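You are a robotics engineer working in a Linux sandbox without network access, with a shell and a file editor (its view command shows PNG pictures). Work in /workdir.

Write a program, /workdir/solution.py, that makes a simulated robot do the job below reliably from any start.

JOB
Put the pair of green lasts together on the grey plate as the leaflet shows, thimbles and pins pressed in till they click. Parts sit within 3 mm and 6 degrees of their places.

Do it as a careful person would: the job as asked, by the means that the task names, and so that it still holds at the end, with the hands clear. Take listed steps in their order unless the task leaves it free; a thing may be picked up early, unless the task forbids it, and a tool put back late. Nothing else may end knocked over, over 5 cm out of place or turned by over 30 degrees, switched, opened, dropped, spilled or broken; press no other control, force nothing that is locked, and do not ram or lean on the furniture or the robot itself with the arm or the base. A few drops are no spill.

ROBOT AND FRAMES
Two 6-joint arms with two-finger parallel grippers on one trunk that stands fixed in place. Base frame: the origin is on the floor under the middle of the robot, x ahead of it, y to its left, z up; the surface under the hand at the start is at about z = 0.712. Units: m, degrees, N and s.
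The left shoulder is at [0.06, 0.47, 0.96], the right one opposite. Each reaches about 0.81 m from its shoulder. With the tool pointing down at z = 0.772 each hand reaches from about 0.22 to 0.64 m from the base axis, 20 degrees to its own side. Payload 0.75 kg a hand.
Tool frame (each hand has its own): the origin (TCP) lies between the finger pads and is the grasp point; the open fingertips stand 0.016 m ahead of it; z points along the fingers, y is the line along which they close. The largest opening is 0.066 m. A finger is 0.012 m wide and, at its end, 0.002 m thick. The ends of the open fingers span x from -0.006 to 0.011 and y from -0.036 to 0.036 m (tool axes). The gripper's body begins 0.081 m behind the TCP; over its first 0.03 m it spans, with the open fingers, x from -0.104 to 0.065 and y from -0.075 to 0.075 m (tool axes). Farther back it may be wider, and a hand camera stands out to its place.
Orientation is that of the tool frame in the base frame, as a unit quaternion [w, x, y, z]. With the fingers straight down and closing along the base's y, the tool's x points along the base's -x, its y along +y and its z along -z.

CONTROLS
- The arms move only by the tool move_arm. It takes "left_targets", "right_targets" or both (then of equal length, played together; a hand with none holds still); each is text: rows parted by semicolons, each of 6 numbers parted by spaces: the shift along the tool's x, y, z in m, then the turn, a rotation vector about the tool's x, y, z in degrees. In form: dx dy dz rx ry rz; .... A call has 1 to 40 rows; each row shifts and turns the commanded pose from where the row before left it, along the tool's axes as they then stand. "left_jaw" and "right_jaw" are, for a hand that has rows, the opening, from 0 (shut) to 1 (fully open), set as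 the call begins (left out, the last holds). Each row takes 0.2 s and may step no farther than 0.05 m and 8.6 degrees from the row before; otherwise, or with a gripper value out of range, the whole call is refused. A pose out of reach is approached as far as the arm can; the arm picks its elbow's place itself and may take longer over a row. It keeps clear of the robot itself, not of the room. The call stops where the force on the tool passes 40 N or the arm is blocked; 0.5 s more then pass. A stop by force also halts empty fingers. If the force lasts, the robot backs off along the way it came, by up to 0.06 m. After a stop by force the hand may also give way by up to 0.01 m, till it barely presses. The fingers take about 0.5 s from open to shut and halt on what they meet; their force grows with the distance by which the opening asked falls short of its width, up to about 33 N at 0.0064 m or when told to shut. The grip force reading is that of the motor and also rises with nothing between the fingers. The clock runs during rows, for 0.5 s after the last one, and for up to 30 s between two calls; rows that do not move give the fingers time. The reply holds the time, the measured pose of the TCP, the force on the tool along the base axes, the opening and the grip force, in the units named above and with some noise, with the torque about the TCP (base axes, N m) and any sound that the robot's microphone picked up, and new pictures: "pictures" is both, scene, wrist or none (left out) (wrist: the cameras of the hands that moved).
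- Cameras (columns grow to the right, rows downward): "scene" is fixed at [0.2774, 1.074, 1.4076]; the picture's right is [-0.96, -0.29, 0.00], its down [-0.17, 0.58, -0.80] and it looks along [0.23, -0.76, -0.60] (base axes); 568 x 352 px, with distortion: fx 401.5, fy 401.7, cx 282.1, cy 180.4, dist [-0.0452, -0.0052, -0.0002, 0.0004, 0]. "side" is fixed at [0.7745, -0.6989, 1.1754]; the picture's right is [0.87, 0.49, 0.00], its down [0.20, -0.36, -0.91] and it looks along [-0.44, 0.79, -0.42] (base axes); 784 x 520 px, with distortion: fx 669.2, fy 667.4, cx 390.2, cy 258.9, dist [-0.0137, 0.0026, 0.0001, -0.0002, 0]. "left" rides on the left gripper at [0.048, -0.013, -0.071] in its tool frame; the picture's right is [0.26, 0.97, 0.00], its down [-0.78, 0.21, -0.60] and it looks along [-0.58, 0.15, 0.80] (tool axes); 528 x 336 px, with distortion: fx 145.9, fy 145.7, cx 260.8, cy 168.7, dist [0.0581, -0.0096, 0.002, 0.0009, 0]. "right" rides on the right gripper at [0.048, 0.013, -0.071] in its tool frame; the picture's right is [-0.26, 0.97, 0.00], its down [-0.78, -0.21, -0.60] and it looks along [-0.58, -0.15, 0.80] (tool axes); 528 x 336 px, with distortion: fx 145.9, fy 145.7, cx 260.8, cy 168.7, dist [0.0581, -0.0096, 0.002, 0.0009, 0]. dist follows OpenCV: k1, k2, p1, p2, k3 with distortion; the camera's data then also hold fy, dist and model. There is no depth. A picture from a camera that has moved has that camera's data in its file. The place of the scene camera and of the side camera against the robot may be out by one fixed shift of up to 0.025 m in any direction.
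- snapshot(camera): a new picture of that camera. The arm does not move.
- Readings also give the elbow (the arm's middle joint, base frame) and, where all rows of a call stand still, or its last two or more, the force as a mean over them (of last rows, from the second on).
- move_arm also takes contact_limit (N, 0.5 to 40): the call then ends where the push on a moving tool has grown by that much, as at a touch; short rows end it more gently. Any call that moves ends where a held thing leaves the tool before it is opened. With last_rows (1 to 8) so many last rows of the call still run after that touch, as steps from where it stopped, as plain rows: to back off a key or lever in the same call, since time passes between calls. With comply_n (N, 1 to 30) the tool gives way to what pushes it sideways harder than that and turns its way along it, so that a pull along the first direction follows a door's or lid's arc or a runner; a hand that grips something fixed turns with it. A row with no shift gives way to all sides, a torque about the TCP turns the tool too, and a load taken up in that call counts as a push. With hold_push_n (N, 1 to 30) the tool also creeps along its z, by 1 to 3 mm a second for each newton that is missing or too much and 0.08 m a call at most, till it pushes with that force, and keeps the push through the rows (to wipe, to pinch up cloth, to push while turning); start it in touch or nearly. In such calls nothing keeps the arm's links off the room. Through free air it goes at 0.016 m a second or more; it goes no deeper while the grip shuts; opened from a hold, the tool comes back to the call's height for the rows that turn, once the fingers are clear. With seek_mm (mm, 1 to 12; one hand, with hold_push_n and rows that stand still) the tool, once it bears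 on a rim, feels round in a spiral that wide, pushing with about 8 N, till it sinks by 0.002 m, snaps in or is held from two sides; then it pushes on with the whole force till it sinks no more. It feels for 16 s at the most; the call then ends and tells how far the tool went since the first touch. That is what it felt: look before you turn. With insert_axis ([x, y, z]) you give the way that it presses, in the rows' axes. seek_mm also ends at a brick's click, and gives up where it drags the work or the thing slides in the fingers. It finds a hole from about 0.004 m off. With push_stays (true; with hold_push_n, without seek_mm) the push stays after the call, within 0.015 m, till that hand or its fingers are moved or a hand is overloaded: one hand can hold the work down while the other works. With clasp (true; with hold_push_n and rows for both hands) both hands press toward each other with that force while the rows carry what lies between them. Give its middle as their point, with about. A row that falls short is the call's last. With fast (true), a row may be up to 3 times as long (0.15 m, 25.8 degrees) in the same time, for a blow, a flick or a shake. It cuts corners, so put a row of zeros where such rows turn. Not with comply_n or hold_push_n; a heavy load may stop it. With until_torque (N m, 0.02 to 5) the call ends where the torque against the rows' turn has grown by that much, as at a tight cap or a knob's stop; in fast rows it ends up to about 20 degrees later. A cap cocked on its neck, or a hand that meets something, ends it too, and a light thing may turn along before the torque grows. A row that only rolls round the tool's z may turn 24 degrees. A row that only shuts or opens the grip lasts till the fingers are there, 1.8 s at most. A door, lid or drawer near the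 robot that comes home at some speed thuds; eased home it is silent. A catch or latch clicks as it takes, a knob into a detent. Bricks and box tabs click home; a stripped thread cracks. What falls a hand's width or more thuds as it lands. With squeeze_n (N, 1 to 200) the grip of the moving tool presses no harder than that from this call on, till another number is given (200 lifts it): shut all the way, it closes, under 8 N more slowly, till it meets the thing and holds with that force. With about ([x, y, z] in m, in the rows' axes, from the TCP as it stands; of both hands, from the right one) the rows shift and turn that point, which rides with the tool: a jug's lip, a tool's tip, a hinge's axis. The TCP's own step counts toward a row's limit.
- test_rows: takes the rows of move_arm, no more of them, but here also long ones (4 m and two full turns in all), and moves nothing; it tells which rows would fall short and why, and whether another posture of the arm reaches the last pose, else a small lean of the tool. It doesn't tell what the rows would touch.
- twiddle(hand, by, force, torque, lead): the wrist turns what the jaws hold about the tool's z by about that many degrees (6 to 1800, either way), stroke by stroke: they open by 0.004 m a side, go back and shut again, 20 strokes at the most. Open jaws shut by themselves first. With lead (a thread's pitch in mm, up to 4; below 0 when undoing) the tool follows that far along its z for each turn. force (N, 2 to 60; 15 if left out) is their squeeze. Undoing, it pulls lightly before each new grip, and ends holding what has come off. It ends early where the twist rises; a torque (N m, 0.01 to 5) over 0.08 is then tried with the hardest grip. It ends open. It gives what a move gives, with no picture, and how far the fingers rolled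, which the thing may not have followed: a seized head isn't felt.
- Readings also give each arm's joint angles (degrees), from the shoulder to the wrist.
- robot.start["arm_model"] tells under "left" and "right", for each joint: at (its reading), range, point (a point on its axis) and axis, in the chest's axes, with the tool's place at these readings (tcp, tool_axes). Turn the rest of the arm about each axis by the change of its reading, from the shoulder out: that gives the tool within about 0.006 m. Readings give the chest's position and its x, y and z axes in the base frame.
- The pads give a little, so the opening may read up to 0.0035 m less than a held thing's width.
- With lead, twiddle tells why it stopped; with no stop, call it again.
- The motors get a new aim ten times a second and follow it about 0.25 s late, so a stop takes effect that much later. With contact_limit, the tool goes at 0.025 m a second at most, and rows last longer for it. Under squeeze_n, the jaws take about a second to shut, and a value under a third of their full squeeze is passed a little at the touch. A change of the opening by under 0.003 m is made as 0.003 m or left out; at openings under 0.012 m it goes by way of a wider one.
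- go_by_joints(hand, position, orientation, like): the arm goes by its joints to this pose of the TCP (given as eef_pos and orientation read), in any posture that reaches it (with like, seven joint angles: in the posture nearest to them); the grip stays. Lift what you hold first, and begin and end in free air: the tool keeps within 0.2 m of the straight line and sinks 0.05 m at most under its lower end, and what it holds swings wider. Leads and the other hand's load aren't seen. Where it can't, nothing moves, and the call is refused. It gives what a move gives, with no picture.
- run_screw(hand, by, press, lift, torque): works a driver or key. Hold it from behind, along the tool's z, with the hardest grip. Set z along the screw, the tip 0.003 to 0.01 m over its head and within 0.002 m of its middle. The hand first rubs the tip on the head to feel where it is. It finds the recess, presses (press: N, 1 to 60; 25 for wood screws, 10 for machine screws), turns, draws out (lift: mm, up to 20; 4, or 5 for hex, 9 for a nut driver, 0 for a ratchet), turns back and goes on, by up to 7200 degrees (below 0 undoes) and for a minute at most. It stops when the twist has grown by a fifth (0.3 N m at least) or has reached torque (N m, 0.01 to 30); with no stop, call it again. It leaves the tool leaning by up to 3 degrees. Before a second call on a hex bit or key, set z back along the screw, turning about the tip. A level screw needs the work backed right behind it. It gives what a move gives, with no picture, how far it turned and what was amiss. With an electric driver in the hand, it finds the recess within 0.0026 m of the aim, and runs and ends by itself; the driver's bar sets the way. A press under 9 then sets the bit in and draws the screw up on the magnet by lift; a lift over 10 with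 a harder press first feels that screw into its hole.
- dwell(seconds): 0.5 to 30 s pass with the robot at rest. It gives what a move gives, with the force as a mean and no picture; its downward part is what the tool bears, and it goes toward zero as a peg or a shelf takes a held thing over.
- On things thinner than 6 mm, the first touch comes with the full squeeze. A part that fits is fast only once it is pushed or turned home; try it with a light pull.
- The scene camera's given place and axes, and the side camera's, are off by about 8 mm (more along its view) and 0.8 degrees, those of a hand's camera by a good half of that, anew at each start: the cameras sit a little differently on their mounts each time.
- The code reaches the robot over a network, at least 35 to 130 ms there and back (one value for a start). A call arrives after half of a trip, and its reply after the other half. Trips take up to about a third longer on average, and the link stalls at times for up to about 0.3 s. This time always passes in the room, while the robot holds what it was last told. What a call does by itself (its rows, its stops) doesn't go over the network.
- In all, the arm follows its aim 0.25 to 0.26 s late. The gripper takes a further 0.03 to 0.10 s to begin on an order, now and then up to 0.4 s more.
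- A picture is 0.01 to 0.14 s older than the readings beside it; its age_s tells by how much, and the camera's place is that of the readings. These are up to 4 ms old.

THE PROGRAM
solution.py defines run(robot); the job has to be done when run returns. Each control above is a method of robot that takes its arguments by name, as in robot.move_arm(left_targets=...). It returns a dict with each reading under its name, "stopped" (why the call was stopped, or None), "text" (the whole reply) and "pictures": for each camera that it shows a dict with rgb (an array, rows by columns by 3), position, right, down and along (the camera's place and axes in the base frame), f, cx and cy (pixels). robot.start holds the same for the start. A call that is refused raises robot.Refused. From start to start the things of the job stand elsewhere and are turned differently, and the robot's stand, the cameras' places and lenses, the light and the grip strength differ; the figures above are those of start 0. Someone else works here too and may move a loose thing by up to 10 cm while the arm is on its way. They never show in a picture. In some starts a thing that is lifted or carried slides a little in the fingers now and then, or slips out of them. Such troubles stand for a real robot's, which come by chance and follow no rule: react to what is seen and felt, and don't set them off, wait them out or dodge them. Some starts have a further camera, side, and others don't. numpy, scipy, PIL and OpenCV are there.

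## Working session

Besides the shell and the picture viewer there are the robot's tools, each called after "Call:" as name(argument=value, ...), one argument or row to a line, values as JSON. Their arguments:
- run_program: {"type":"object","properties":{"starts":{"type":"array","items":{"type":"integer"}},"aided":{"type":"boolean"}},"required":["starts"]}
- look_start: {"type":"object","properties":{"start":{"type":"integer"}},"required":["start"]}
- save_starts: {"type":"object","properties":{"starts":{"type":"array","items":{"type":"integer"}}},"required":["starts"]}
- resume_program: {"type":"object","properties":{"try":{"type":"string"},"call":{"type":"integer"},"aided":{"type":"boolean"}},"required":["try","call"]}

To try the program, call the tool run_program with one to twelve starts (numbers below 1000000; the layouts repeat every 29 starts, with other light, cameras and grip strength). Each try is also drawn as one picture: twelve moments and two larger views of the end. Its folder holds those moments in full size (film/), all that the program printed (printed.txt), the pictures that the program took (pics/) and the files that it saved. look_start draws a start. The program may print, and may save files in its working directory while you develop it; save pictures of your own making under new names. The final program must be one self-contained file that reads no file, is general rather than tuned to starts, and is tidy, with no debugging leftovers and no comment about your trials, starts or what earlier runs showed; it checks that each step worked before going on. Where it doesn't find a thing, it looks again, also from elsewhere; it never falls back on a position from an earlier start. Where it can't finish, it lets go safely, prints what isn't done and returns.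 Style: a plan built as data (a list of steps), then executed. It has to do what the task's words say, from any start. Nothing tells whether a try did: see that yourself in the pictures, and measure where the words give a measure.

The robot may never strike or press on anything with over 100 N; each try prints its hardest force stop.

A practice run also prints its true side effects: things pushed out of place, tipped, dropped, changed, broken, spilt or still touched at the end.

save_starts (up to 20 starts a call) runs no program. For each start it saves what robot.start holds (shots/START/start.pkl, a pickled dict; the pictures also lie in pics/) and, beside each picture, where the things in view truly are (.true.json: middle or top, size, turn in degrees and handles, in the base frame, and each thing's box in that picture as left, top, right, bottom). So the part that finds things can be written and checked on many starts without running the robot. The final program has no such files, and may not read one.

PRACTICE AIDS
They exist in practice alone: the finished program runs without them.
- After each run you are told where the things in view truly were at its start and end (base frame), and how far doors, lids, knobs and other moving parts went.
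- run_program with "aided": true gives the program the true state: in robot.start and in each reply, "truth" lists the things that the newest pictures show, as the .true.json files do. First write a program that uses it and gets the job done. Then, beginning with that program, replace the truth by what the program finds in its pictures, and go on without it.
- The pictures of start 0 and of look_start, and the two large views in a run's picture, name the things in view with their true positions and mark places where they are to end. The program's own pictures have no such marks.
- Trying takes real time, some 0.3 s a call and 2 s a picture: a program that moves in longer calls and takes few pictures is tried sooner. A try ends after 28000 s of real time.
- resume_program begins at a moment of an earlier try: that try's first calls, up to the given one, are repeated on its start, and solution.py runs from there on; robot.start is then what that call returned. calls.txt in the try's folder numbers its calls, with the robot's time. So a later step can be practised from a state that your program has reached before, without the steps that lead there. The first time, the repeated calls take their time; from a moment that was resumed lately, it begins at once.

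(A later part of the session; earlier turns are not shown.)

```bash
cd /workdir; cat src/30_vision.py src/35_belief.py src/40_arm.py
```

```text
# ---------------------------------------------------------------- fitting meshes to pictures

class View:
    """A picture with the pose of its camera and a mask of the pixels that show the scene.

    Its `greenery` are the triangles of green things, against which other green things have no outline.
    """

    def __init__(self, picture, camera, balance=1.0):
        self.rgb = (picture["rgb"] * balance).astype(np.float32)
        self.camera = camera
        self.focus = np.array([picture["f"], picture.get("fy", picture["f"])])
        self.centre = np.array([picture["cx"], picture["cy"]])
        self.bend = picture.get("dist", [0] * 5)[:4]
        self.free = np.zeros(self.rgb.shape[:2], np.uint8)
        self.free[3:-3, 3:-3] = 1
        self.slopes, self.greenery = {}, []

    def pixels(self, points):
        local = (points - self.camera[:3, 3]) @ self.camera[:3, :3]
        xy = np.clip(local[..., :2] / np.maximum(local[..., 2:], 1e-3), -3, 3)
        x, y = xy[..., 0], xy[..., 1]
        r = np.minimum(x * x + y * y, 5)
        k1, k2, p1, p2 = self.bend
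        k = 1 + r * (k1 + k2 * r)
        bent = np.stack([x * k + 2 * p1 * x * y + p2 * (r + 2 * x * x), y * k + 2 * p2 * x * y + p1 * (r + 2 * y * y)], -1)
        return bent * self.focus + self.centre

    def sample(self, image, pixels, how=cv2.INTER_LINEAR):
        """Values of an image of this view's size at a two-dimensional array of pixels."""
        return cv2.remap(image, pixels.astype(np.float32), None, how)

    def shows(self, points):
        return self.sample(self.free, self.pixels(points)[None], cv2.INTER_NEAREST)[0] > 0

    def without(self, shapes):
        """A copy in which the given sets of points are masked out."""
        view = copy.copy(self)
        view.free, view.slopes = self.free.copy(), {}
        for points in shapes:
            if carry(inverse(self.camera), points)[:, 2].min() > 0.01:
                cv2.fillConvexPoly(view.free, cv2.convexHull(self.pixels(points).round().astype(np.int32)), 0)
        return view

    def slope(self, cue, blur):
        if (cue, blur) not in self.slopes:
            self.slopes[cue, blur] = squashed_slope(self.rgb, cue, blur, 0.12) * self.free[..., None]
        return self.slopes[cue, blur]


def squashed_slope(rgb, cue, blur, faint):
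    """Gradient of a cue, squashed so that all edges beyond a faint one count much alike."""
    smooth = cv2.GaussianBlur(rgb, (0, 0), blur)
    light = smooth.mean(2) + 25
    value = smooth @ CUE_COLOURS[cue] / light if cue > 1 else -np.log(light)
    slope = np.dstack([cv2.Sobel(value, -1, 1, 0), cv2.Sobel(value, -1, 0, 1)]) * (blur * 0.3)
    return slope / np.sqrt((slope ** 2).sum(2, keepdims=True) + faint ** 2)


def hidden(view, points, triangles):
    """Which points lie behind one of the triangles."""
    points, triangles = carry(inverse(view.camera), points), carry(inverse(view.camera), triangles)
    triangles = triangles[(triangles[..., 2] > 0.004).all(1)]
    p, t = points[:, :2] / points[:, 2:], triangles[..., :2] / triangles[..., 2:]
    low, high = t.min(1), t.max(1)
    i, j = np.nonzero((p[:, :1] >= low[:, 0]) & (p[:, :1] <= high[:, 0]) & (p[:, 1:] >= low[:, 1]) & (p[:, 1:] <= high[:, 1]))
    d = t[j] - p[i, None]
    share = d[:, [1, 2, 0], 0] * d[:, [2, 0, 1], 1] - d[:, [1, 2, 0], 1] * d[:, [2, 0, 1], 0]
    share /= share.sum(1, keepdims=True) + 1e-18
    nearness = (share / triangles[j, :, 2]).sum(1)
    out = np.zeros(len(points), bool)
    out[i[(share >= 0).all(1) & (nearness * (points[i, 2] - 1.2 * MM) > 1)]] = True
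    return out


class Outline:
    """Points along the visible edges of a mesh, with their outward directions in the picture."""

    def __init__(self, view, mesh, frame, others=()):
        eye = view.camera[:3, 3]
        facing = (mesh.normals * unit(carry(inverse(frame), eye) - mesh.middles)).sum(1) > np.where(mesh.solid, 0, 0.2)
        edges = mesh.edges[facing[mesh.edges[:, 2]] != facing[mesh.edges[:, 3]]]
        corners = carry(frame, mesh.points)
        ends = view.pixels(corners[edges[:, :2]])
        run = np.r_[0, np.cumsum(np.minimum(np.linalg.norm(ends[:, 1] - ends[:, 0], axis=1), 500) / 2.2)]
        at = np.arange(0.5, max(run[-1], 0.6))
        edge = np.clip(np.searchsorted(run, at) - 1, 0, len(edges) - 1)
        share, edges = ((at - run[edge]) / (np.diff(run)[edge] + 1e-9))[:, None], edges[edge]
        a, b = corners[edges[:, 0]], corners[edges[:, 1]]
        points = a + (b - a) * share
        inward = carry(frame, mesh.middles[np.where(facing[edges[:, 2]], edges[:, 2], edges[:, 3])]) - points
        out = unit(np.cross(points - eye, b - a))
        out *= -np.sign((out * inward).sum(1, keepdims=True))
        seen = view.shows(points) & ((points - eye) @ view.camera[:3, 2] > 0.015)
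        screens = np.concatenate([corners[mesh.triangles], *others])
        seen[seen] = ~hidden(view, (points + out * 0.4 * MM)[seen], screens)
        green = seen & (edges[:, 4] == list(CUES).index("green"))
        if view.greenery and green.any():
            seen[green] = ~hidden(view, eye + 10 * (points + out * MM - eye)[green], np.concatenate(view.greenery))
        self.edges, self.share, self.points, self.cues = edges[seen], share[seen], points[seen], edges[seen, 4]
        self.pixels = view.pixels(self.points)
        self.flow = (view.pixels(self.points[:, None] + 1e-5 * np.eye(3)) - self.pixels[:, None]) / 1e-5
        along = np.einsum("nij,ni->nj", self.flow, (b - a)[seen])
        across = unit(along[:, ::-1] * [1, -1])
        self.across = across * np.sign(np.einsum("nij,ni,nj->n", self.flow, out[seen], across))[:, None]
        arms = self.points - frame[:3, 3]
        self.flow = np.concatenate([self.flow, np.cross(arms[..., None], self.flow, axis=1)], 1)
        self.rates = np.einsum("nij,nj->ni", self.flow, self.across)

    def peaks(self, view, reach):
        """Offsets and strengths of the colour steps within `reach` pixels across each point."""
        offsets = np.arange(-reach - 1.5, reach + 1.51, 0.5)
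        lines = self.pixels[:, None] + offsets[:, None] * self.across[:, None]
        along = (self.across[:, ::-1] * [1, -1])[:, None]
        s = sum(view.sample(view.rgb, lines + k * along, cv2.INTER_CUBIC) for k in (-0.9, 0, 0.9)) / 3
        step = (s[:, :-6] + 2 * s[:, 1:-5] + s[:, 2:-4] - s[:, 4:-2] - 2 * s[:, 5:-1] - s[:, 6:]) / 4
        e = np.where(self.cues[:, None] == 0, np.sqrt((step ** 2).mean(2)), (step * CUE_COLOURS[self.cues][:, None]).sum(2))
        before, here, after = e[:, :-2], e[:, 1:-1], e[:, 2:]
        contrast = here / (s[:, 4:-4].mean(2) + 25) * view.sample(view.free, lines[:, 4:-4], cv2.INTER_NEAREST)
        peak = (here >= before) & (here > after) & (contrast > 0.02)
        place = offsets[4:-4] + 0.25 * (before - after) / np.where(peak, before - 2 * here + after, -1) * peak
        contrast = contrast * peak
        return place, contrast ** 2 / (contrast ** 2 + 0.07 ** 2) * np.sqrt(contrast / (contrast.max(1, keepdims=True) + 1e-9))


def match(place, strength, expected, blur):
    """For each outline point the offset of its likely edge, and the trust in it."""
    weight = strength * np.exp(-0.5 * ((place - expected[:, None]) / blur) ** 2)
    total = weight.sum(1)
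    return (weight * place).sum(1) / (total + 1e-9), total / (total + 0.15)


NORMAL_DRAWS = np.random.default_rng(0).standard_normal((1500, 6))


def rough_steps(view, line, doubt, count):
    """The few distinct steps within `doubt` that lay an outline best on the picture's edges."""
    pick = np.unique(np.linspace(0, len(line.cues) - 1, 160).astype(int))
    flow, cues = line.flow[pick], line.cues[pick]
    draws = NORMAL_DRAWS @ np.linalg.cholesky(doubt + 1e-14 * np.eye(6)).T
    moves = np.tensordot(draws, flow, (1, 1))
    blur = float(np.clip(np.round(moves.std(0).mean() / 3), 1, 3))
    score = -0.004 * (NORMAL_DRAWS ** 2).sum(1)
    for cue in np.unique(cues):
        k = cues == cue
        agree = -(view.sample(view.slope(cue, blur), line.pixels[pick][k] + moves[:, k]) * line.across[pick][k]).sum(2)
        score += (agree if cue else np.abs(agree)).mean(1) * np.sqrt(k.mean())
    steps = []
    for _ in range(count):
        best = score.argmax()
        steps.append(draws[best])
        score[np.linalg.norm(moves - moves[best], axis=2).mean(1) < 1.5 * blur + 1] = -9
    return steps


class Fit:
    """A mesh laid on a picture: its pose, the doubt left in it, and the share of its edges that were found."""

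    def __init__(self, view, mesh, guess, doubt, others=(), step=np.zeros(6), blurs=(2.5, 1.7, 1.2, 0.9, 0.7)):
        prior = np.linalg.inv(doubt)
        self.frame, self.doubt, self.count = guess, doubt, 0
        self.quality = self.weakest = self.worth = self.surprise = 0.0
        for blur in blurs:
            self.line = line = Outline(view, mesh, nudged(guess, step), others)
            if len(line.cues) < 12:
                return
            place, strength = line.peaks(view, np.ceil(2.5 * blur + 1))
            change = np.zeros(6)
            for _ in range(4):
                offset, trust = match(place, strength, line.rates @ change, blur)
                weighted = line.rates.T * trust * 0.4 / blur ** 2
                self.knowledge = weighted @ line.rates
                change = np.linalg.solve(self.knowledge + prior, weighted @ offset - prior @ step)
            step = step + change
        self.trust = trust
        self.frame, self.doubt = nudged(guess, step), np.linalg.inv(self.knowledge + prior)
        self.quality, self.count, self.surprise = trust.mean(), len(trust), step @ prior @ step
        counts = np.bincount(line.cues)
        shares = np.bincount(line.cues, trust) / np.maximum(counts, 1)
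        self.weakest = shares[counts >= min(12, counts.max())].min()
        self.worth = np.average(shares, weights=np.sqrt(counts)) * self.count / (self.count + 10) - 0.003 * self.surprise

    @property
    def sound(self):
        return self.worth > 0.42 and self.surprise < 30


def best_fit(view, mesh, guess, doubt, others=(), hints=()):
    """The best of the fits from a guess, from hints and from the rough matches around the guess."""
    fits = [Fit(view, mesh, guess, doubt, others, step_to(guess, start)) for start in (guess, *hints)]
    line = Outline(view, mesh, guess, others)
    if len(line.cues) >= 12:
        wobble = np.sqrt(((line.rates @ doubt) * line.rates).sum(1).mean())
        steps = rough_steps(view, line, doubt, int(np.clip(wobble, 1, 7))) if wobble > 1.2 else []
        fits += [Fit(view, mesh, guess, doubt, others, step) for step in steps]
    return max(fits, key=lambda fit: fit.worth)


# ---------------------------------------------------------------- finding things anywhere on the bench

def plan_view(mesh, rest):
    """Points, outward directions and cues of a mesh's outline as seen from straight above."""
    blank = {"rgb": np.zeros((420, 420, 3)), "f": 1500, "cx": 210, "cy": 210}
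    line = Outline(View(blank, pose(UP, about("x", 180))), mesh, rest)
    pick = np.unique(np.linspace(0, len(line.cues) - 1, 110).astype(int))
    return line.points[pick], (line.across[pick] * [1, -1]) @ [1, 1j], line.cues[pick]


class Chart:
    """The edges of several pictures, laid out on level planes over a stretch of the bench."""

    def __init__(self, views, low, high, cell):
        self.views, self.low, self.cell, self.layers = views, np.array(low), cell, {}
        self.grid = np.stack(np.meshgrid(*[np.arange(a, b, cell) for a, b in zip(low, high)], indexing="ij"), -1)

    def layer(self, cue, level):
        """Edge directions as complex numbers; their angles are doubled where the cue has no sense."""
        if (cue, level) not in self.layers:
            points = np.dstack([self.grid, np.full(self.grid.shape[:2], TABLE + level)]).astype(np.float32)
            total, weights = 0, 0
            for view in self.views:
                pixels, ray = view.pixels(points), points - view.camera[:3, 3]
                weight = cv2.erode(view.sample(view.free, pixels, cv2.INTER_NEAREST), np.ones((5, 5))) * -unit(ray)[..., 2] ** 3
                slope = squashed_slope(view.sample(view.rgb, pixels), cue, 1.0, 0.04).view(np.complex64)[..., 0]
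                slope = 1j * slope.conj()
                total, weights = total + weight * (slope if cue else slope ** 2), weights + weight
            self.layers[cue, level] = (total / np.maximum(weights, 0.15)).astype(np.complex64)
        return self.layers[cue, level]

    def candidates(self, mesh, rest, count):
        """The poses at which the outline of a resting mesh best agrees with the edges, with few edges around it."""
        points, outward, cues = plan_view(mesh, rest)
        spots = points[:, :2] @ [1, 1j] / self.cell
        border = int(np.abs(spots).max()) + 2
        keys = [(cue, round(z / (3 * self.cell)) * 3 * self.cell) for cue, z in zip(cues, points[:, 2])]
        layers = {key: np.pad(self.layer(*key), border) for key in set(keys)}
        weights = np.bincount(cues)[cues] ** -0.5
        yaws = np.linspace(0, 360, int(2.5 * border), endpoint=False)
        rows, columns = self.grid.shape[:2]
        best, best_yaw = np.full((rows, columns), -9.0), np.zeros((rows, columns))
        for yaw in yaws:
            spin, score = np.exp(1j * yaw * DEG), np.zeros((rows, columns), np.complex64)
            for spot, out, key, weight in zip(spots * spin, outward * spin, keys, weights / weights.sum()):
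                i, j = border + round(spot.real), border + round(spot.imag)
                score += layers[key][i:i + rows, j:j + columns] * np.complex64(weight * (-out if key[0] else out ** 2).conjugate())
            best_yaw[score.real > best] = yaw
            best = np.maximum(best, score.real)
        ring = np.abs(np.hypot(*np.mgrid[-border - 10:border + 11, -border - 10:border + 11]) - border - 5) < 4
        best -= 0.5 * cv2.filter2D(np.abs(self.layer(0, 0.0)), -1, ring / ring.sum())
        found = []
        for _ in range(count):
            i, j = np.unravel_index(best.argmax(), best.shape)
            found.append((float(best[i, j]), flat(*self.grid[i, j], best_yaw[i, j]) @ rest))
            best[np.linalg.norm(self.grid - self.grid[i, j], axis=2) < 22 * MM] = -9
        return found


# ---------------------------------------------------------------- what is believed, and how firmly

class Belief:
    """The joint doubt of all estimates, kept as in an extended Kalman filter."""

    def __init__(self):
        self.estimates, self.doubt = [], np.zeros((0, 0))

    def rates(self, terms):
        """One matrix from pairs of an estimate and its effect on what is observed."""
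        out = np.zeros((6, len(self.doubt)))
        for estimate, effect in terms:
            out[:, estimate.slot] += effect
        return out

    def learn(self, rates, before, step, after):
        """Takes in an observation that moved by `step` while its doubt shrank from `before` to `after`."""
        gain = self.doubt @ rates.T @ np.linalg.inv(before)
        self.doubt = self.doubt - gain @ (before - after) @ gain.T
        self.doubt = (self.doubt + self.doubt.T) / 2
        for estimate in self.estimates:
            change = gain[estimate.slot] @ step
            estimate.value = nudged(estimate.value, change) if estimate.value.ndim == 2 else estimate.value + change


class Estimate:
    """Six uncertain numbers: a pose, or one number for each joint."""

    def __init__(self, belief, value, doubt):
        self.belief, self.slot = belief, slice(len(belief.doubt), len(belief.doubt) + 6)
        belief.estimates.append(self)
        belief.doubt = np.pad(belief.doubt, (0, 6))
        self.reset(value, doubt)

    def reset(self, value, doubt):
        self.value = value
        self.loosen(doubt, 0)

    def loosen(self, doubt, keep=1.0):
        """Adds fresh doubt, keeping only a share of the old."""
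        self.belief.doubt[self.slot] *= keep
        self.belief.doubt[:, self.slot] *= keep
        self.belief.doubt[self.slot, self.slot] += doubt

    def observe(self, frame, noise):
        """Takes in that the pose is about the given one."""
        rates = self.belief.rates([(self, np.eye(6))])
        self.belief.learn(rates, self.doubt + noise, step_to(self.value, frame), np.zeros((6, 6)))

    def recast(self, value, terms):
        """Takes a new value whose error is a sum of effects of the present estimates."""
        change = np.eye(len(self.belief.doubt))
        change[self.slot] = self.belief.rates(terms)
        self.belief.doubt, self.value = change @ self.belief.doubt @ change.T, value

    @property
    def doubt(self):
        return self.belief.doubt[self.slot, self.slot]


# ---------------------------------------------------------------- arm geometry

JOINT_LOW = np.array([-175, -104, 2, -175, -105, -175])
JOINT_HIGH = np.array([175, 70, 178, 175, 126, 175])
LINKS = np.array([[0, 0, 0], [0.0595, 0, 0.3], [0, 0, 0.2], [0, 0, 0.1], [0, 0, 0], [0, 0, 0.1998]])
LINK_MASSES = np.array([0, 0.8, 0.32, 0.42, 0.1, 0.85])
LINK_CENTRES = np.array([[0, 0, 0], [0.02, 0, 0.23], [0, 0, 0.1], [0, 0, 0.05], [0, 0, 0.045], [-0.012, 0, 0.1]])


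def shoulder(side):
    return np.array([0.06, 0.47 * SIGN[side], 0.96])


def chain(side, joints):
    """Tool pose, its Jacobian per degree, and the joints' gravity torques."""
    rotation, place = np.eye(3), shoulder(side)
    axes, pivots, centres = np.zeros((3, 6, 3))
    for k, axis in enumerate("zyyzyz"):
        rotation = rotation @ about(axis, joints[k])
        axes[k], pivots[k], centres[k] = rotation[:, "xyz".index(axis)], place, place + rotation @ LINK_CENTRES[k]
        place = place + rotation @ LINKS[k]
    masses = np.cumsum(LINK_MASSES[::-1])[::-1, None]
    moments = np.cumsum((LINK_MASSES[:, None] * centres)[::-1], 0)[::-1] - masses * pivots
    torques = 9.81 * (axes[:, 1] * moments[:, 0] - axes[:, 0] * moments[:, 1])
    return pose(place, rotation), np.c_[np.cross(axes, place - pivots), axes].T * DEG, torques


def joints_for(side, tool, margin=2.0):
    """The elbow-up joint angles for a tool pose, or None if it is out of reach."""
    wrist = tool[:3, 3] - tool[:3, 2] * LINKS[5, 2] - shoulder(side)
    upper, fore, kink = np.linalg.norm(LINKS[1]), 0.3, np.arctan2(LINKS[1, 0], LINKS[1, 2])
    cosine = (wrist @ wrist - upper ** 2 - fore ** 2) / (2 * upper * fore)
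    if abs(cosine) > np.cos((12 + margin) * DEG):
        return None
    bend = np.arccos(cosine)
    lift = np.arctan2(np.hypot(*wrist[:2]), wrist[2]) - np.arctan2(fore * np.sin(bend), upper + fore * cosine) - kink
    hand = (about("z", heading(wrist)) @ about("y", (lift + bend + kink) / DEG)).T @ tool[:3, :3]
    joints = np.array([heading(wrist), lift / DEG, (bend + kink) / DEG, heading(hand[:, 2]),
                       np.arccos(np.clip(hand[2, 2], -1, 1)) / DEG, heading(hand[2] * [-1, 1, 1])])
    if (joints < JOINT_LOW + margin).any() or (joints > JOINT_HIGH - margin).any() or joints[4] < 8 + margin:
        return None
    return joints


def read_joints(reply, side):
    """Joint angles in one sense for both arms, sharpened by the finer reading of the tool's pose."""
    joints = np.delete(reply[side + "_joint angles"], 2) * np.where([1, 0, 0, 1, 0, 1], -SIGN[side], 1)
    tool, jacobian, _ = chain(side, joints)
    weights = 1 / np.r_[[0.1 * MM] * 3, [0.04 * DEG] * 3]
    misfit = step_to(tool, read_tool(reply, side)) * weights
    return joints + np.linalg.lstsq(np.r_[jacobian * weights[:, None], np.eye(6) / 0.03], np.r_[misfit, np.zeros(6)], rcond=None)[0]


def read_tool(reply, side):
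    w, *vector = reply[side + "_orientation"]
    return pose(reply[side + "_eef_pos"], turn(unit(np.array(vector)) * 2 * np.arctan2(np.linalg.norm(vector), w)))


def read_camera(picture):
    left, _, right = np.linalg.svd(np.array([picture["right"], picture["down"], picture["along"]]).T)
    return pose(picture["position"], left @ right)
```

```bash
cd /workdir; cat src/45_hand.py src/50_things.py
```

```text
# ---------------------------------------------------------------- the hand's shape

WIDEST = 0.066
FINGERTIP = np.array([4.1, 0, 16.45]) * MM
HAND_BOXES = [((-22, 36), (-75, 75), (-110, -81)), ((-111, -60), (-22, 22), (-135, -95)),
              ((44, 66), (-25, 25), (-90, -70)), ((-50, 50), (-45, 45), (-230, -125))]
HAND_BODY = np.concatenate([np.stack(np.meshgrid(*[np.linspace(a, b, (b - a) // 13 + 2) for a, b in spans]), -1).reshape(-1, 3)
                            for spans in HAND_BOXES]) * MM


def hand_points(opening):
    """Points all over the hand, in the tool's frame."""
    rings = finger_rings(opening, [16.45, 13, 9, 4, -2, -10, -19, -29, -40, -50, -57, -68])
    finger = np.linspace(rings, np.roll(rings, 1, 1), 3, endpoint=False).reshape(-1, 3) * MM
    return np.r_[finger, finger * [1, -1, 1], HAND_BODY]


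def fingers_mesh(opening):
    """Both fingers, with only those edges that are straight on the real ones."""
    finger = loft(finger_rings(opening, [-48, -12, 16.45]), "dark")
    x, _, z = finger.points[finger.edges[:, :2]].mean(1).T / MM
    finger.edges = finger.edges[(z > -47) & ((z > -11) | (x < 0))]
    return finger + finger.mirrored()


def mask_fingers(view, tool, opening):
    rings = finger_rings(opening, np.linspace(-68, 16.45, 26)) * MM
    covered = np.zeros_like(view.free)
    for sign in (1, -1):
        pixels = view.pixels(carry(tool, rings * [1, sign, 1])).round().astype(np.int32)
        for near, far in zip(pixels, pixels[1:]):
            cv2.fillConvexPoly(covered, cv2.convexHull(np.r_[near, far]), 1)
    covered[int(0.8 * len(covered)):] = 1
    view.free[cv2.dilate(covered, np.ones((5, 5))) > 0] = 0
    view.slopes.clear()


# ---------------------------------------------------------------- moving an arm

OFFSET_DOUBT = np.diag([1.5, 1.5, 1.5, 2.0, 2.0, 2.0]) ** 2
SLACK_DOUBT = np.diag([0.1, 0.12, 0.15, 0.2, 0.2, 0.2]) ** 2
# How far a joint's aim runs ahead of the joint, going up and going down: degrees, and degrees per N m of load.
LAG = np.array([[0.14, 0.25, 0.15, 0.08, 0.17, 0.1], [-0.19, -0.65, -0.7, -0.03, -0.25, -0.17]])
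LAG_PER_LOAD = np.array([[0, -0.065, 0, 0, -0.3, 0], [0, -0.245, 0, 0, -0.3, 0]])


class Setback(Exception):
    """Something did not go as planned."""


def require(condition, complaint):
    if not condition:
        raise Setback(complaint)


class Arm:
    """One arm, with its calibration; all poses are those of the true tool, not of its readings."""

    def __init__(self, robot, side, belief):
        self.robot, self.side, self.held, self.grasp = robot, side, None, None
        self.joints = self.aim = read_joints(robot.start, side)
        self.offsets = Estimate(belief, np.zeros(6), OFFSET_DOUBT)
        self.slack = Estimate(belief, np.zeros(6), SLACK_DOUBT)
        mount = inverse(read_tool(robot.start, side)) @ read_camera(robot.start["pictures"][side])
        self.mount = Estimate(belief, mount, spread(4, 0.4))
        self.extra_lag, self.push, self.snaps, self.tints = np.zeros((2, 6)), 0.0, 0, []
        self.home = pose((0.27, 0.36 * SIGN[side], 1.0), about("y", 180))
        self.read(robot.start)

    @property
    def angles(self):
        return self.joints + self.offsets.value + self.slack.value

    @property
    def tool(self):
        return chain(self.side, self.angles)[0]

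    @property
    def camera(self):
        return self.tool @ self.mount.value

    def effects(self, point):
        """How errors in the joints move a point that rides with the tool."""
        tool, jacobian, _ = chain(self.side, self.angles)
        return [(estimate, lever(point - tool[:3, 3]) @ jacobian) for estimate in (self.offsets, self.slack)]

    def read(self, reply):
        joints = read_joints(reply, self.side)
        keep = np.exp(-np.abs(joints - self.joints).sum() / 150)
        self.slack.value = self.slack.value * keep
        self.slack.loosen(SLACK_DOUBT * (1 - keep ** 2), keep)
        self.joints, self.opening, self.reply = joints, reply[self.side + "_opening"], reply
        self.snaps += any(word in str(reply.get("heard")) for word in ("snap", "click"))

    def picture(self):
        self.send([], still=1, pictures="wrist")
        picture = self.reply["pictures"][self.side]
        pixels = picture["rgb"][:120:3, ::3].reshape(-1, 3).astype(float)
        pixels = pixels[(pixels.max(1) < 250) & (np.ptp(pixels, axis=1) < 0.3 * pixels.max(1))]
        if len(pixels) > 100 and len(self.tints) < 12:
            self.tints.append(np.median(pixels[pixels.sum(1) >= np.median(pixels.sum(1))], 0))
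        tint = np.mean(self.tints or [np.ones(3)], 0)
        return View(picture, self.camera, tint.mean() / tint)

    def lags(self, joints):
        return LAG + LAG_PER_LOAD * chain(self.side, joints)[2] + self.extra_lag

    def send(self, aims, opening=None, still=0, **options):
        """Commands the arm through a list of joint aims."""
        poses, last = [chain(self.side, self.aim)[0]], self.aim
        for aim in aims:
            change = step_to(poses[-1], chain(self.side, aim)[0])
            count = max(np.linalg.norm(change[:3]) / 0.035, np.linalg.norm(change[3:]) / DEG / 7, np.abs(aim - last).max() / 7)
            poses += [chain(self.side, between)[0] for between in np.linspace(last, aim, int(count) + 2)[1:]]
            last = aim
        steps = [inverse(a) @ b for a, b in zip(poses, poses[1:])] + [np.eye(4)] * still
        rows = [" ".join(f"{v:.7f}" for v in np.r_[step[:3, 3], turn_vector(step[:3, :3]) / DEG]) for step in steps]
        if opening is not None:
            options[self.side + "_jaw"] = float(np.clip(opening / WIDEST, 0, 1))
        for first in range(0, len(rows), 40):
            self.read(self.robot.move_arm(**{self.side + "_targets": "; ".join(rows[first:first + 40])}, **options))
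            if self.reply["stopped"]:
                self.aim, self.push = self.joints, 0.0
                raise Setback(f"the {self.side} arm was stopped: {self.reply['stopped']}")
        self.aim = last

    def follow(self, path, opening=None, push=0.0):
        """Moves through true joint angles, each joint's aim leading it by what its friction takes, and by a push."""
        aims, start = [], self.joints
        here, lead, way, self.push = start, self.aim - start - self.push, np.zeros(6), push
        for angles in path:
            goal = angles - self.angles + start
            way = np.where(np.abs(goal - here) > 0.05, np.sign(goal - here), 0)
            rising, falling = self.lags(goal)
            usual = np.where(way > 0, rising, falling)
            usual = np.where((lead - usual) * way > 0, (lead + usual) / 2, usual) if len(path) == 1 else usual
            wanted = np.where(way == 0, lead, usual)
            if np.abs(wanted - lead).max() > 0.6:
                aims.append(here + wanted + push)
            aims.append(goal + wanted + push)
            here, lead = goal, wanted
        self.send(aims, opening, still=int(np.abs(here - start).max() > 3))
        return way

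    def resolve(self, miss, point):
        """The change of the joints that makes up a miss, mainly that of the place of a point in the tool's frame."""
        tool, jacobian, _ = chain(self.side, self.angles)
        weights = np.r_[1, 1, 0.6, [0.03] * 3]
        effect = lever(tool[:3, :3] @ point) @ jacobian * weights[:, None]
        return np.linalg.solve(effect.T @ effect + (0.15 * MM) ** 2 * np.eye(6), effect.T @ (miss * weights))

    def step(self, miss, point):
        """Makes a small move through free air, and learns the joints' friction from it."""
        start = self.joints
        way = self.follow([self.angles + self.resolve(miss, point)])
        surplus = self.aim - self.joints - self.lags(self.joints)
        self.extra_lag += 0.15 * np.clip(surplus, -0.6, 0.6) * [way > 0, way < 0] * (np.abs(self.joints - start) > 0.03)

    def miss(self, tool, point=np.zeros(3)):
        """The step that a point of the tool still has to make to a pose."""
        return step_to(self.tool @ pose(point), tool @ pose(point))

    def settle(self, tool, point=np.zeros(3), across=0.7 * MM, along=1.2 * MM, tries=8):
        for _ in range(tries):
            miss = self.miss(tool, point)
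            if np.hypot(*miss[:2]) < across and abs(miss[2]) < along and np.linalg.norm(miss[3:]) < 1.0 * DEG:
                return True
            self.step(miss, point)
        return False

    def glide(self, tool, point, guided=0.0, force=14.0, stride=2.4 * MM):
        """Goes up or down to a pose in short steps, and returns how far from it it was held up.

        Over the last `guided` of the way it yields sideways and pushes with up to `force`. A snap ends it.
        """
        way, snaps, push = np.sign(self.miss(tool, point)[2]), self.snaps, 0.0
        for _ in range(70):
            miss = self.miss(tool, point)
            left, length = miss[2] * way, np.clip(miss[2] * way, 1.2 * MM, stride)
            if left < 0.6 * MM or self.snaps > snaps:
                break
            upright = self.resolve(np.r_[UP * way * length, 0, 0, 0], point)
            sideways = self.resolve(miss * [1, 1, 0, 1, 1, 1] * (0.6 if left < guided else 1), point)
            # The shoulder must not turn back, or its friction would take up the push.
            share = 0.6 / max(-sideways[1] / upright[1], 0.6)
            levers = chain(self.side, self.angles)[1][2]
            self.follow([self.angles + upright + share * sideways], push=way * push * levers / (levers @ levers))
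            lost = length - (left - self.miss(tool, point)[2] * way)
            resistance = -way * self.reply[self.side + "_ft_force"][2]
            if lost > 0.7 * length and (resistance > (force if left < guided else 7) or push > 0.035):
                break
            push = max(push + np.clip(lost - 0.3 * length, -5 * MM, 2 * MM), 0)
        return max(self.miss(tool, point)[2] * way, 0)

    def go_straight(self, tool):
        """Moves to a pose along a straight line through free air, as far as the arm reaches."""
        miss = self.miss(tool)
        path = [joints_for(self.side, nudged(self.tool, miss * share), 0)
                for share in np.linspace(0, 1, int(np.linalg.norm(miss[:3]) / 0.008) + 2)[1:]]
        if path[0] is not None:
            self.follow([angles for angles in path if angles is not None])

    def approach(self, tool, point):
        """Lines up above a pose and goes down to it."""
        self.settle(shifted(tool, -UP * self.miss(tool, point)[2]), point, 1.5 * MM, 3 * MM, 3)
        self.go_straight(tool)

    def rise(self, height):
        self.go_straight(shifted(self.tool, UP * height))

    def grip(self, opening):
        self.send([], opening, still=3)

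    def go_home(self):
        """Goes to the resting pose by the joints, which also makes the aim exactly known."""
        self.aim = joints_for(self.side, self.home)
        like = np.insert(self.aim * np.where([1, 0, 0, 1, 0, 1], -SIGN[self.side], 1), 2, 0)
        self.read(self.robot.go_by_joints(hand=self.side, position=self.home[:3, 3].tolist(), orientation=[0, 0, 1, 0],
                                          like=like.tolist()))


# ---------------------------------------------------------------- the things of the job

DOWN = about("y", 180)


def at(x=0.0, y=0.0, z=0.0, yaw=0.0):
    """A level pose given in mm."""
    return flat(x * MM, y * MM, yaw, z * MM)


def lying(height, tilt):
    return pose((0, 0, height * MM), about("y", tilt))


class Kind:
    """A shape: how it rests on the bench, in how many turns about its z it looks the same, and in how many nearly so."""

    def __init__(self, mesh, rest=at(), turns=1, flips=2, grey=False):
        self.mesh, self.rest, self.flips, self.grey = mesh, rest, flips, grey
        self.middle = (mesh.points.min(0) + mesh.points.max(0)) / 2
        self.radius = np.linalg.norm(mesh.points - self.middle, axis=1).max()
        self.spins = [at(yaw=360 * k / turns) for k in range(turns)]

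    def lookalikes(self, frame):
        """The poses of a resting thing that are easily taken for the given one."""
        middle = pose(carry(frame, self.middle))
        return [middle @ at(yaw=360 * k / self.flips) @ inverse(middle) @ frame for k in range(self.flips)]


PLATE = Kind(plate_mesh(border=False))
HEEL = Kind(heel_mesh(), flips=4, grey=True)
BODY = {"left": Kind(body_mesh()), "right": Kind(body_mesh().mirrored())}
BLOCK = {"left": Kind(block_mesh()), "right": Kind(block_mesh().mirrored())}
GREEN = (*BODY.values(), *BLOCK.values())
THIMBLE = Kind(thimble_mesh(), lying(6.7, 85.3), 36, grey=True)
PIN = Kind(pin_mesh(), at(z=47.5), 24, 1)
TIE = Kind(tie_mesh(), at(z=26), 2, 1)
RACK = Kind(rack_mesh(), turns=2, flips=1)
REST = Kind(box(55, 13, 22, "brass").plain(), turns=2, flips=1)


class Thing:
    """A thing on the bench or in a hand; while held, its pose counts in the tool's frame."""

    def __init__(self, belief, name, kind):
        self.name, self.kind = name, kind
        self.pose = Estimate(belief, np.eye(4), spread(1, 1))
        self.known = self.checked = self.measured = self.seated = False
        self.holder = self.origin = None

    @property
    def frame(self):
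        return self.holder.tool @ self.pose.value if self.holder else self.pose.value

    @property
    def middle(self):
        return carry(self.frame, self.kind.middle)

    @property
    def points(self):
        return carry(self.frame, self.kind.mesh.points)

    def put(self, frame, doubt):
        self.pose.reset(frame, doubt)
        self.known, self.holder = True, None

    def attach(self, arm):
        back = np.kron(np.eye(2), arm.tool[:3, :3].T)
        terms = [(self.pose, back)] + [(estimate, -back @ effect) for estimate, effect in arm.effects(self.frame[:3, 3])]
        self.pose.recast(inverse(arm.tool) @ self.frame, terms)
        self.holder, arm.held, self.seated = arm, self, False

    def detach(self):
        arm = self.holder
        self.pose.recast(self.frame, [(self.pose, np.kron(np.eye(2), arm.tool[:3, :3]))] + arm.effects(self.frame[:3, 3]))
        self.holder = arm.held = None


def loose_doubt(mm, degrees):
    """The doubt of a thing that may have slid and turned on what it stands on."""
    return spread([mm, mm, 0.1], [0.1, 0.1, degrees])


# ---------------------------------------------------------------- free space

STAND_FRONT, STAND_TOP = 0.175, 0.833
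CLUTTER_HEIGHT = 0.07


class Terrain:
    """The heights of everything on the bench, widened by various margins.

    Beyond the things that were seen, clutter is feared; it counts in the two widest maps only.
    """

    LOW, CELL, SHAPE = np.array([0.0, -0.9]), 2 * MM, (450, 900)

    def __init__(self, things, cleared):
        heights = np.full(self.SHAPE, TABLE, np.float32)
        heights[:int(STAND_FRONT / self.CELL) + 1] = STAND_TOP
        for thing in things:
            faces = thing.points[thing.kind.mesh.faces[thing.kind.mesh.solid]]
            tops, layer = faces[..., 2].max(1), np.zeros_like(heights)
            for k in np.argsort(tops):
                cv2.fillConvexPoly(layer, self.cells(faces[k])[:, ::-1].copy(), float(tops[k]))
            heights = np.maximum(heights, layer)
        clutter = TABLE + np.clip(1.5 * (self.outside(np.r_[cleared, cleared * [0, 1, 1]]) - 0.025), 0, CLUTTER_HEIGHT)
        feared = np.maximum(heights, clutter)
        self.near, self.close, self.wide, self.far = (cv2.dilate(layer, cv2.getStructuringElement(cv2.MORPH_ELLIPSE, (n, n)))
                                                      for layer, n in ((heights, 3), (heights, 5), (feared, 11), (feared, 25)))

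    def outside(self, points):
        """How far each cell lies outside the hull of some points."""
        cells = np.ones(self.SHAPE, np.uint8)
        if len(points):
            cv2.fillConvexPoly(cells, cv2.convexHull(self.cells(points)[:, ::-1].copy()), 0)
        return np.minimum(cv2.distanceTransform(cells, cv2.DIST_L2, 3), 500) * self.CELL

    def cells(self, points):
        return np.clip(((points[..., :2] - self.LOW) / self.CELL).round(), 0, np.array(self.SHAPE) - 1).astype(np.int32)

    def height(self, points):
        return self.near[tuple(self.cells(points).T)]

    def gaps(self, points, heights):
        """How far each point is above one of the height maps."""
        return points[:, 2] - heights[tuple(self.cells(points).T)]

    def climb(self, points):
        """How far a set of points has to rise to travel safely."""
        return max(0.022 - self.gaps(points, self.far).min(), TABLE + CLUTTER_HEIGHT + 0.015 - points[:, 2].min(), 0)
```

```bash
cd /workdir; cat src/60_bench.py src/65_survey.py
```

```text
# ---------------------------------------------------------------- travelling and looking

def attitude(toward, lean, yaw):
    """A tool that points down, turned by `yaw`, with its fingers tipped by `lean` toward a heading."""
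    return about("z", toward) @ about("y", -lean) @ about("z", yaw - toward) @ DOWN


class Bench:
    """Both arms and all the things."""

    def __init__(self, robot):
        self.belief = Belief()
        self.arms = {side: Arm(robot, side, self.belief) for side in SIGN}
        kinds = {"plate": PLATE, "rack": RACK, "tie": TIE, "rest": REST}
        for side in SIGN:
            kinds.update({f"{side} body": BODY[side], f"{side} block": BLOCK[side], f"{side} heel plate": HEEL,
                          f"{side} thimble": THIMBLE, f"{side} pin": PIN})
        self.things = {name: Thing(self.belief, name, kind) for name, kind in kinds.items()}
        self.plate, self.cleared, self.duds, self.active = self.things["plate"], np.zeros((0, 3)), [], None

    def standing(self):
        return [thing for thing in self.things.values() if thing.known and not thing.holder]

    def nearest(self, point):
        return self.arms["left" if point[1] > 0 else "right"]

    def clear(self, thing):
        """Notes that the bench is free of clutter as far as a thing that was surely seen."""
        self.cleared, thing.checked = np.r_[self.cleared, thing.points[::5]], True

    def terrain(self, without=None):
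        return Terrain([thing for thing in self.standing() if thing is not without], self.cleared)

    def bulk(self, arm, opening=None):
        """Points of a hand and of what it holds, in the tool's frame."""
        points = hand_points(arm.opening if opening is None else opening)
        return np.r_[points, carry(arm.held.pose.value, arm.held.kind.mesh.points)] if arm.held else points

    def travel(self, arm, tool, opening=None, descend=True):
        """Goes straight up, across above everything, and straight down to a pose."""
        if self.active not in (None, arm):
            self.park(self.active)
        self.active = arm
        terrain, bulk = self.terrain(), np.r_[self.bulk(arm), self.bulk(arm, opening)]

        def column(foot):
            rise = terrain.climb(carry(foot, bulk))
            path = [joints_for(arm.side, shifted(foot, UP * h), 0) for h in np.linspace(0, rise, int(rise / 0.02) + 2)]
            return [angles for angles in path if angles is not None]

        up, down = [arm.angles] + column(arm.tool)[1:], column(tool)[::-1]
        if not down:
            raise Setback(f"the {arm.side} arm cannot reach a pose")
        across = np.linspace(up[-1], down[0], int(np.abs(down[0] - up[-1])[:3].max() / 3 + np.abs(down[0] - up[-1]).max() / 12) + 3)
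        lifts = np.zeros(len(across))
        for k, angles in enumerate(across[1:-1], 1):
            while lifts[k] < 25 and terrain.climb(carry(chain(arm.side, angles - [0, lifts[k], 0, 0, 0, 0])[0], bulk)) > 2 * MM:
                lifts[k] += 0.5
        across[1:-1, 1] -= np.maximum.reduce([lifts[:-2], lifts[1:-1], lifts[2:]])
        if opening is not None and len(up) > 2:
            arm.follow(up[1:])
            up = up[-1:]
        arm.follow([*up[1:], *across[1:], *down[1:] * descend], opening)

    def park(self, arm):
        self.travel(arm, arm.home)
        arm.go_home()
        self.active = None

    def viewpoint(self, arm, target, distance, yaw=None, lean=0, aside=0):
        """A reachable pose, as near as can be to the one asked, with the target in the camera's free band."""
        toward, terrain, bulk = heading(target - shoulder(arm.side)), self.terrain(), self.bulk(arm)
        yaw = toward if yaw is None else yaw
        for further, more, spin in itertools.product((0, 0.025, 0.05, 0.08), (0, 8, 16, 24, 32, 40, 50, -10, -20),
                                                     (0, 30, -30, 60, -60, 180)):
            rotation = attitude(toward + aside * (more < 20), lean + more, yaw + spin)
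            eye = target - (distance + further) * rotation @ about("y", -4)[:, 2]
            tool = pose(eye - rotation @ arm.mount.value[:3, 3], rotation)
            if joints_for(arm.side, tool, 6) is not None and terrain.gaps(carry(tool, bulk), terrain.wide).min() > 0.015:
                return tool
        return None

    def look_at(self, arm, target, distance, yaw=0, lean=0, aside=0):
        """Looks at a point; the turn of the tool counts from the arm's own direction. Returns a list of views."""
        tool = self.viewpoint(arm, target, distance, heading(target - shoulder(arm.side)) + yaw, lean, aside)
        if tool is None:
            return []
        self.travel(arm, tool, None if arm.held else WIDEST)
        return [self.look(arm)[0]]

    def photograph(self, arm):
        view = arm.picture()
        if arm.opening > 0.06 and np.trace(arm.mount.doubt[:3, :3]) > (0.4 * MM) ** 2:
            self.sight_fingers(view, arm)
        mask_fingers(view, arm.tool, arm.opening)
        return view

    def look(self, arm, first=None, leeway=None):
        """Takes a picture and learns from every known thing in it; returns the view and the fits."""
        view = self.photograph(arm)
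        things = [thing for thing in self.things.values() if thing.known and thing.checked and thing.kind is not REST]
        for thing in things:
            if thing is not self.plate and not thing.holder:
                thing.pose.loosen(loose_doubt(0.25, 0.25 * MM / thing.kind.radius / DEG))
        order = sorted(things, key=lambda thing: (thing is not first, -thing.kind.radius))
        return view, {thing: self.sight(view, arm, thing, leeway=leeway if thing is first else None) for thing in order}

    def sight_fingers(self, view, arm):
        """Learns where the camera sits on the hand from where it sees the fingers."""
        tool = arm.tool
        rates = self.belief.rates([(arm.mount, -lever(tool[:3, 3] - view.camera[:3, 3]) @ np.kron(np.eye(2), tool[:3, :3]))])
        doubt = rates @ self.belief.doubt @ rates.T + spread(0.3, 0.3)
        fit = Fit(view, fingers_mesh(arm.opening), tool, doubt, blurs=(14, 12, 10, 8, 6, 5, 4, 3, 2, 1.4, 1, 0.7))
        if fit.quality > 0.6:
            self.belief.learn(rates, doubt, step_to(tool, fit.frame), fit.doubt)
            view.camera = arm.camera
        return fit

    def in_line(self, view, thing):
        """The triangles of the other things that may be seen before or behind a thing."""
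        eye, out = view.camera[:3, 3], {}
        for other in self.things.values():
            if other.known and other is not thing:
                rays = np.array([thing.middle, other.middle]) - eye
                reach = np.arcsin(np.minimum([thing.kind.radius, other.kind.radius] / np.linalg.norm(rays, axis=1), 1))
                if angle(*rays) < reach.sum() / DEG:
                    out[other] = other.points[other.kind.mesh.triangles]
        return out

    def sight(self, view, arm, thing, hints=(), leeway=None):
        """Fits one thing to a fresh view, and learns from it if the fit is sound.

        The further doubt `leeway` is granted only if the thing then fits clearly better. Otherwise a held
        thing looks as it did before, and teaches nothing.
        """
        frame, ray = thing.frame, thing.middle - view.camera[:3, 3]
        place, distance = frame[:3, 3], np.linalg.norm(ray)
        if distance > 0.26 + thing.kind.radius * 1.5 or not view.shows(thing.points[::3]).any():
            return None
        terms = [(arm.mount, -lever(place - view.camera[:3, 3]) @ np.kron(np.eye(2), arm.tool[:3, :3]))]
        terms += [(estimate, -effect) for estimate, effect in arm.effects(place)]
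        if thing.holder:
            terms += [(thing.pose, np.kron(np.eye(2), thing.holder.tool[:3, :3]))] + thing.holder.effects(place)
        else:
            terms += [(thing.pose, np.eye(6))]
        rates = self.belief.rates(terms)
        blur = 0.002 * distance / thing.kind.radius
        doubt = rates @ self.belief.doubt @ rates.T + spread(1.2 * distance, blur / DEG)
        doubt[:3, :3] += np.outer(ray, ray) * blur ** 2
        others, backed = self.in_line(view, thing), copy.copy(view)
        backed.greenery = [triangles for other, triangles in others.items() if other.kind in GREEN]
        fit = best_fit(backed, thing.kind.mesh, frame, doubt, others.values(), hints)
        if leeway is not None:
            axes = rates[:, thing.pose.slot]
            moved = best_fit(backed, thing.kind.mesh, frame, doubt + axes @ leeway @ axes.T, others.values())
            if moved.sound and min(moved.worth - fit.worth, moved.quality - fit.quality) > 0.07:
                thing.pose.loosen(leeway)
                return self.sight(view, arm, thing, [moved.frame])
        if fit.sound and (leeway is None or not thing.holder):
            self.belief.learn(rates, doubt, step_to(frame, fit.frame), fit.doubt)
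            view.camera = arm.camera
        return fit


# ---------------------------------------------------------------- surveying the bench

OVERVIEWS = [(0.40, 0.02), (0.33, 0.05), (0.48, 0.05), (0.40, 0.2), (0.36, -0.12)]
# Views of the plate for calibration: distance, turn of the tool, lean, and the lean's direction.
CALIBRATION_VIEWS = [(0.24, 70, 15, 0), (0.2, 0, 32, 50), (0.2, -80, 32, -50), (0.18, -150, 15, 0), (0.17, 150, 35, 0)]
CLOSE_VIEWS = [(50, 25, 50), (-20, 5, 0)]
SWEEPS = {"left": (0.04, 0.115, 0.19, 0.265, 0.33), "right": (0.04, 0.115, 0.19, 0.265, 0.34, 0.41, 0.47)}


def find_plate(bench, arm):
    """Looks for the plate from high up, from one place after another."""
    plate, bordered = bench.plate, plate_mesh(border=True)
    for x, y in [plate.frame[:2, 3]] * plate.known + [(x, y * SIGN[arm.side]) for x, y in OVERVIEWS]:
        bench.travel(arm, bench.viewpoint(arm, np.array([x, y, TABLE]), 0.33, yaw=0), WIDEST)
        view = bench.photograph(arm)
        guesses = Chart([view], (0.2, -0.35), (0.7, 0.35), 4 * MM).candidates(bordered, PLATE.rest, 3)
        fit = max((best_fit(view, bordered, guess @ at(yaw=yaw), spread([5, 5, 10], 3))
                   for _, guess in guesses for yaw in (0, 90, 180, 270)), key=lambda fit: fit.worth)
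        if fit.weakest > 0.5 and fit.worth > 0.6:
            if not plate.known:
                plate.put(flat(*fit.frame[:2, 3], heading(fit.frame[:, 0])), loose_doubt(30, 8))
            if bench.sight(view, arm, plate, [fit.frame]).sound:
                plate.checked = True
                return
    raise Setback("the plate is not in sight")


def sweep(bench, arm):
    """Overlapping pictures of the bench, from the plate outward on the arm's own side."""
    views, sign = [], SIGN[arm.side]
    for offset in SWEEPS[arm.side]:
        tool = bench.viewpoint(arm, bench.plate.frame[:3, 3] + [0, sign * offset, 0], 0.22, -90 * sign)
        if tool is not None:
            bench.travel(arm, tool)
            views.append(bench.look(arm)[0])
    return views


def colourfulness(view, kind, frame):
    """How far from grey the picture is where a thing would be."""
    points = carry(frame, kind.middle + 0.6 * (kind.mesh.points - kind.middle))
    colours = view.sample(view.rgb, view.pixels(points)[None])[0]
    return np.median(np.ptp(colours, axis=1) / (colours.max(1) + 25))


def appraise(views, kind, guess):
    """How well a thing at about a guessed pose fits the nearest views, and its better pose."""
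    middle, marks, doubt, jitter = carry(guess, kind.middle), [], loose_doubt(3, 10), spread(0.8, 0.3)
    views = [view for view in views if view.shows(carry(guess, kind.mesh.points)).mean() > 0.7]
    for view in sorted(views, key=lambda view: np.linalg.norm(view.camera[:3, 3] - middle))[:5 if kind.grey else 3]:
        fit = best_fit(view, kind.mesh, guess, doubt + jitter)
        if fit.count:
            tinge = kind.grey * max(colourfulness(view, kind, fit.frame) - 0.13, 0)
            marks.append(fit.quality - 0.003 * fit.surprise - tinge)
        if fit.sound:
            guess = nudged(guess, doubt @ np.linalg.solve(doubt + jitter, step_to(guess, fit.frame)))
            doubt = loose_doubt(1.5, 4)
    return (sum(marks) + 0.12) / (len(marks) + 0.3), guess


def identify(bench, views, thing, low, high):
    """Puts a thing where it most likely is within a stretch of the bench, or leaves it unknown."""
    kind, thing.known, thing.checked = thing.kind, False, False
    views = [view.without([other.points for other in bench.standing()]) for view in views]
    terrain, found = bench.terrain(), [(0.55, None)]
    chart = Chart(views, low, high, 1.5 * MM if kind.grey else 3 * MM)
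    guesses = [(score, guess) for score, guess in chart.candidates(kind.mesh, kind.rest, 30)
               if terrain.height(carry(guess, kind.middle)) < TABLE + MM
               and all(np.linalg.norm(guess[:2, 3] - dud) > 0.015 for dud in bench.duds)]
    for score, guess in guesses[:14 if kind.grey else 3]:
        found += [(mark + 0.7 * score, frame) for mark, frame in (appraise(views, kind, g) for g in kind.lookalikes(guess))]
    thing.found = sorted(found[1:], key=lambda pair: -pair[0])
    frame = max(found, key=lambda pair: pair[0])[1]
    if frame is not None:
        thing.put(frame, loose_doubt(2, 4))


def find_pin(bench, views, pin):
    """Puts a pin in whichever hole of the rack shows one that is not spoken for."""
    rack, pin.known = bench.things["rack"], False
    holes = [rack.frame @ at(x) @ PIN.rest for x in RACK_HOLES] * rack.known
    others = [thing.frame[:3, 3] for thing in bench.standing() if thing.kind is PIN]
    found = [appraise(views, PIN, hole) for hole in holes if all(np.linalg.norm(hole[:3, 3] - o) > 0.015 for o in others)]
    mark, frame = max(found + [(0.5, None)], key=lambda pair: pair[0])
    if frame is not None:
        pin.put(frame, spread([1.5, 1.5, 0.3], 1.5))


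def seek(bench, views, thing, low, high):
    """Searches a stretch of the bench for a thing, and for what it stands on."""
    if thing.kind is PIN:
        return find_pin(bench, views, thing)
    if thing.kind is TIE:
        bench.things["rest"].known = False
    identify(bench, views, thing, low, high)
    if thing.known and thing.kind is TIE:
        bench.things["rest"].put(thing.frame @ inverse(TIE.rest), loose_doubt(1, 1))


def stretch(bench, side=None):
    """The corners of the part of the bench where the parts lie, or of one side of it."""
    x, y = bench.plate.frame[:2, 3]
    return (x - 0.17, y - 0.53 * (side != "left")), (x + 0.17, y + 0.39 * (side != "right"))


def survey(bench):
    """Calibrates both arms on the plate and finds all parts."""
    views = []
    for arm in bench.arms.values():
        arm.go_home()
    for arm in bench.arms.values():
        find_plate(bench, arm)
        for view in CALIBRATION_VIEWS:
            bench.look_at(arm, bench.plate.middle, *view)
        views += sweep(bench, arm)
    bench.plate.pose.observe(bench.plate.frame, spread(0.02, 0.01))
    bench.clear(bench.plate)
    for thing in sorted(bench.things.values(), key=lambda thing: (thing.kind.grey, -thing.kind.radius)):
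        if thing.kind not in (PLATE, REST):
            seek(bench, views, thing, *stretch(bench, thing.name.split()[0] if thing.kind in GREEN else None))
            if thing.known and not thing.kind.grey:
                bench.clear(thing)
    for kind in (HEEL, THIMBLE, PIN):
        left, right = (thing for thing in bench.things.values() if thing.kind is kind)
        if left.known and right.known and left.middle[1] < right.middle[1]:
            left.pose, right.pose = right.pose, left.pose


def inspect(bench, thing):
    """Looks at a resting thing closely from two sides, and tells whether it is there."""
    arm, kind, thing.checked = bench.nearest(thing.middle), thing.kind, False
    views = [view for way in CLOSE_VIEWS for view in bench.look_at(arm, thing.middle, 0.11 + kind.radius, *way)]
    screens = [other.points for other in bench.standing() if other.kind in (*BODY.values(), TIE) and other is not thing]
    views = [view.without(screens) for view in views]
    thing.found = [appraise(views, kind, frame) for frame in kind.lookalikes(thing.frame)]
    mark, frame = max(thing.found, key=lambda pair: pair[0])
    thing.known = mark > 0.55
    if thing.known:
        thing.put(frame, loose_doubt(2, 3))
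        bench.clear(thing)
    return thing.known


def locate(bench, thing):
    """Makes sure where a loose thing is; if it is not where it was, searches around there and then everywhere."""
    was = thing.middle if thing.known else None
    if thing.known and inspect(bench, thing):
        return
    bench.duds = []
    for nearby in (True, False)[was is None:]:
        if nearby:
            arm, spot = bench.nearest(was), np.r_[was[:2], TABLE]
            views = [view for dy in (-0.07, 0, 0.07) for view in bench.look_at(arm, spot + [0, dy, 0], 0.2, 90 * np.sign(dy))]
            corners = was[:2] - 0.14, was[:2] + 0.14
        else:
            views, corners = [view for arm in bench.arms.values() for view in sweep(bench, arm)], stretch(bench)
        if thing.kind is PIN:
            seek(bench, views, bench.things["rack"], *corners)
        for _ in range(2 if nearby else 5):
            seek(bench, views, thing, *corners)
            if not thing.known:
                break
            bench.duds.append(thing.frame[:2, 3])
            if inspect(bench, thing):
                return
    raise Setback(f"the {thing.name} is not in sight")
```

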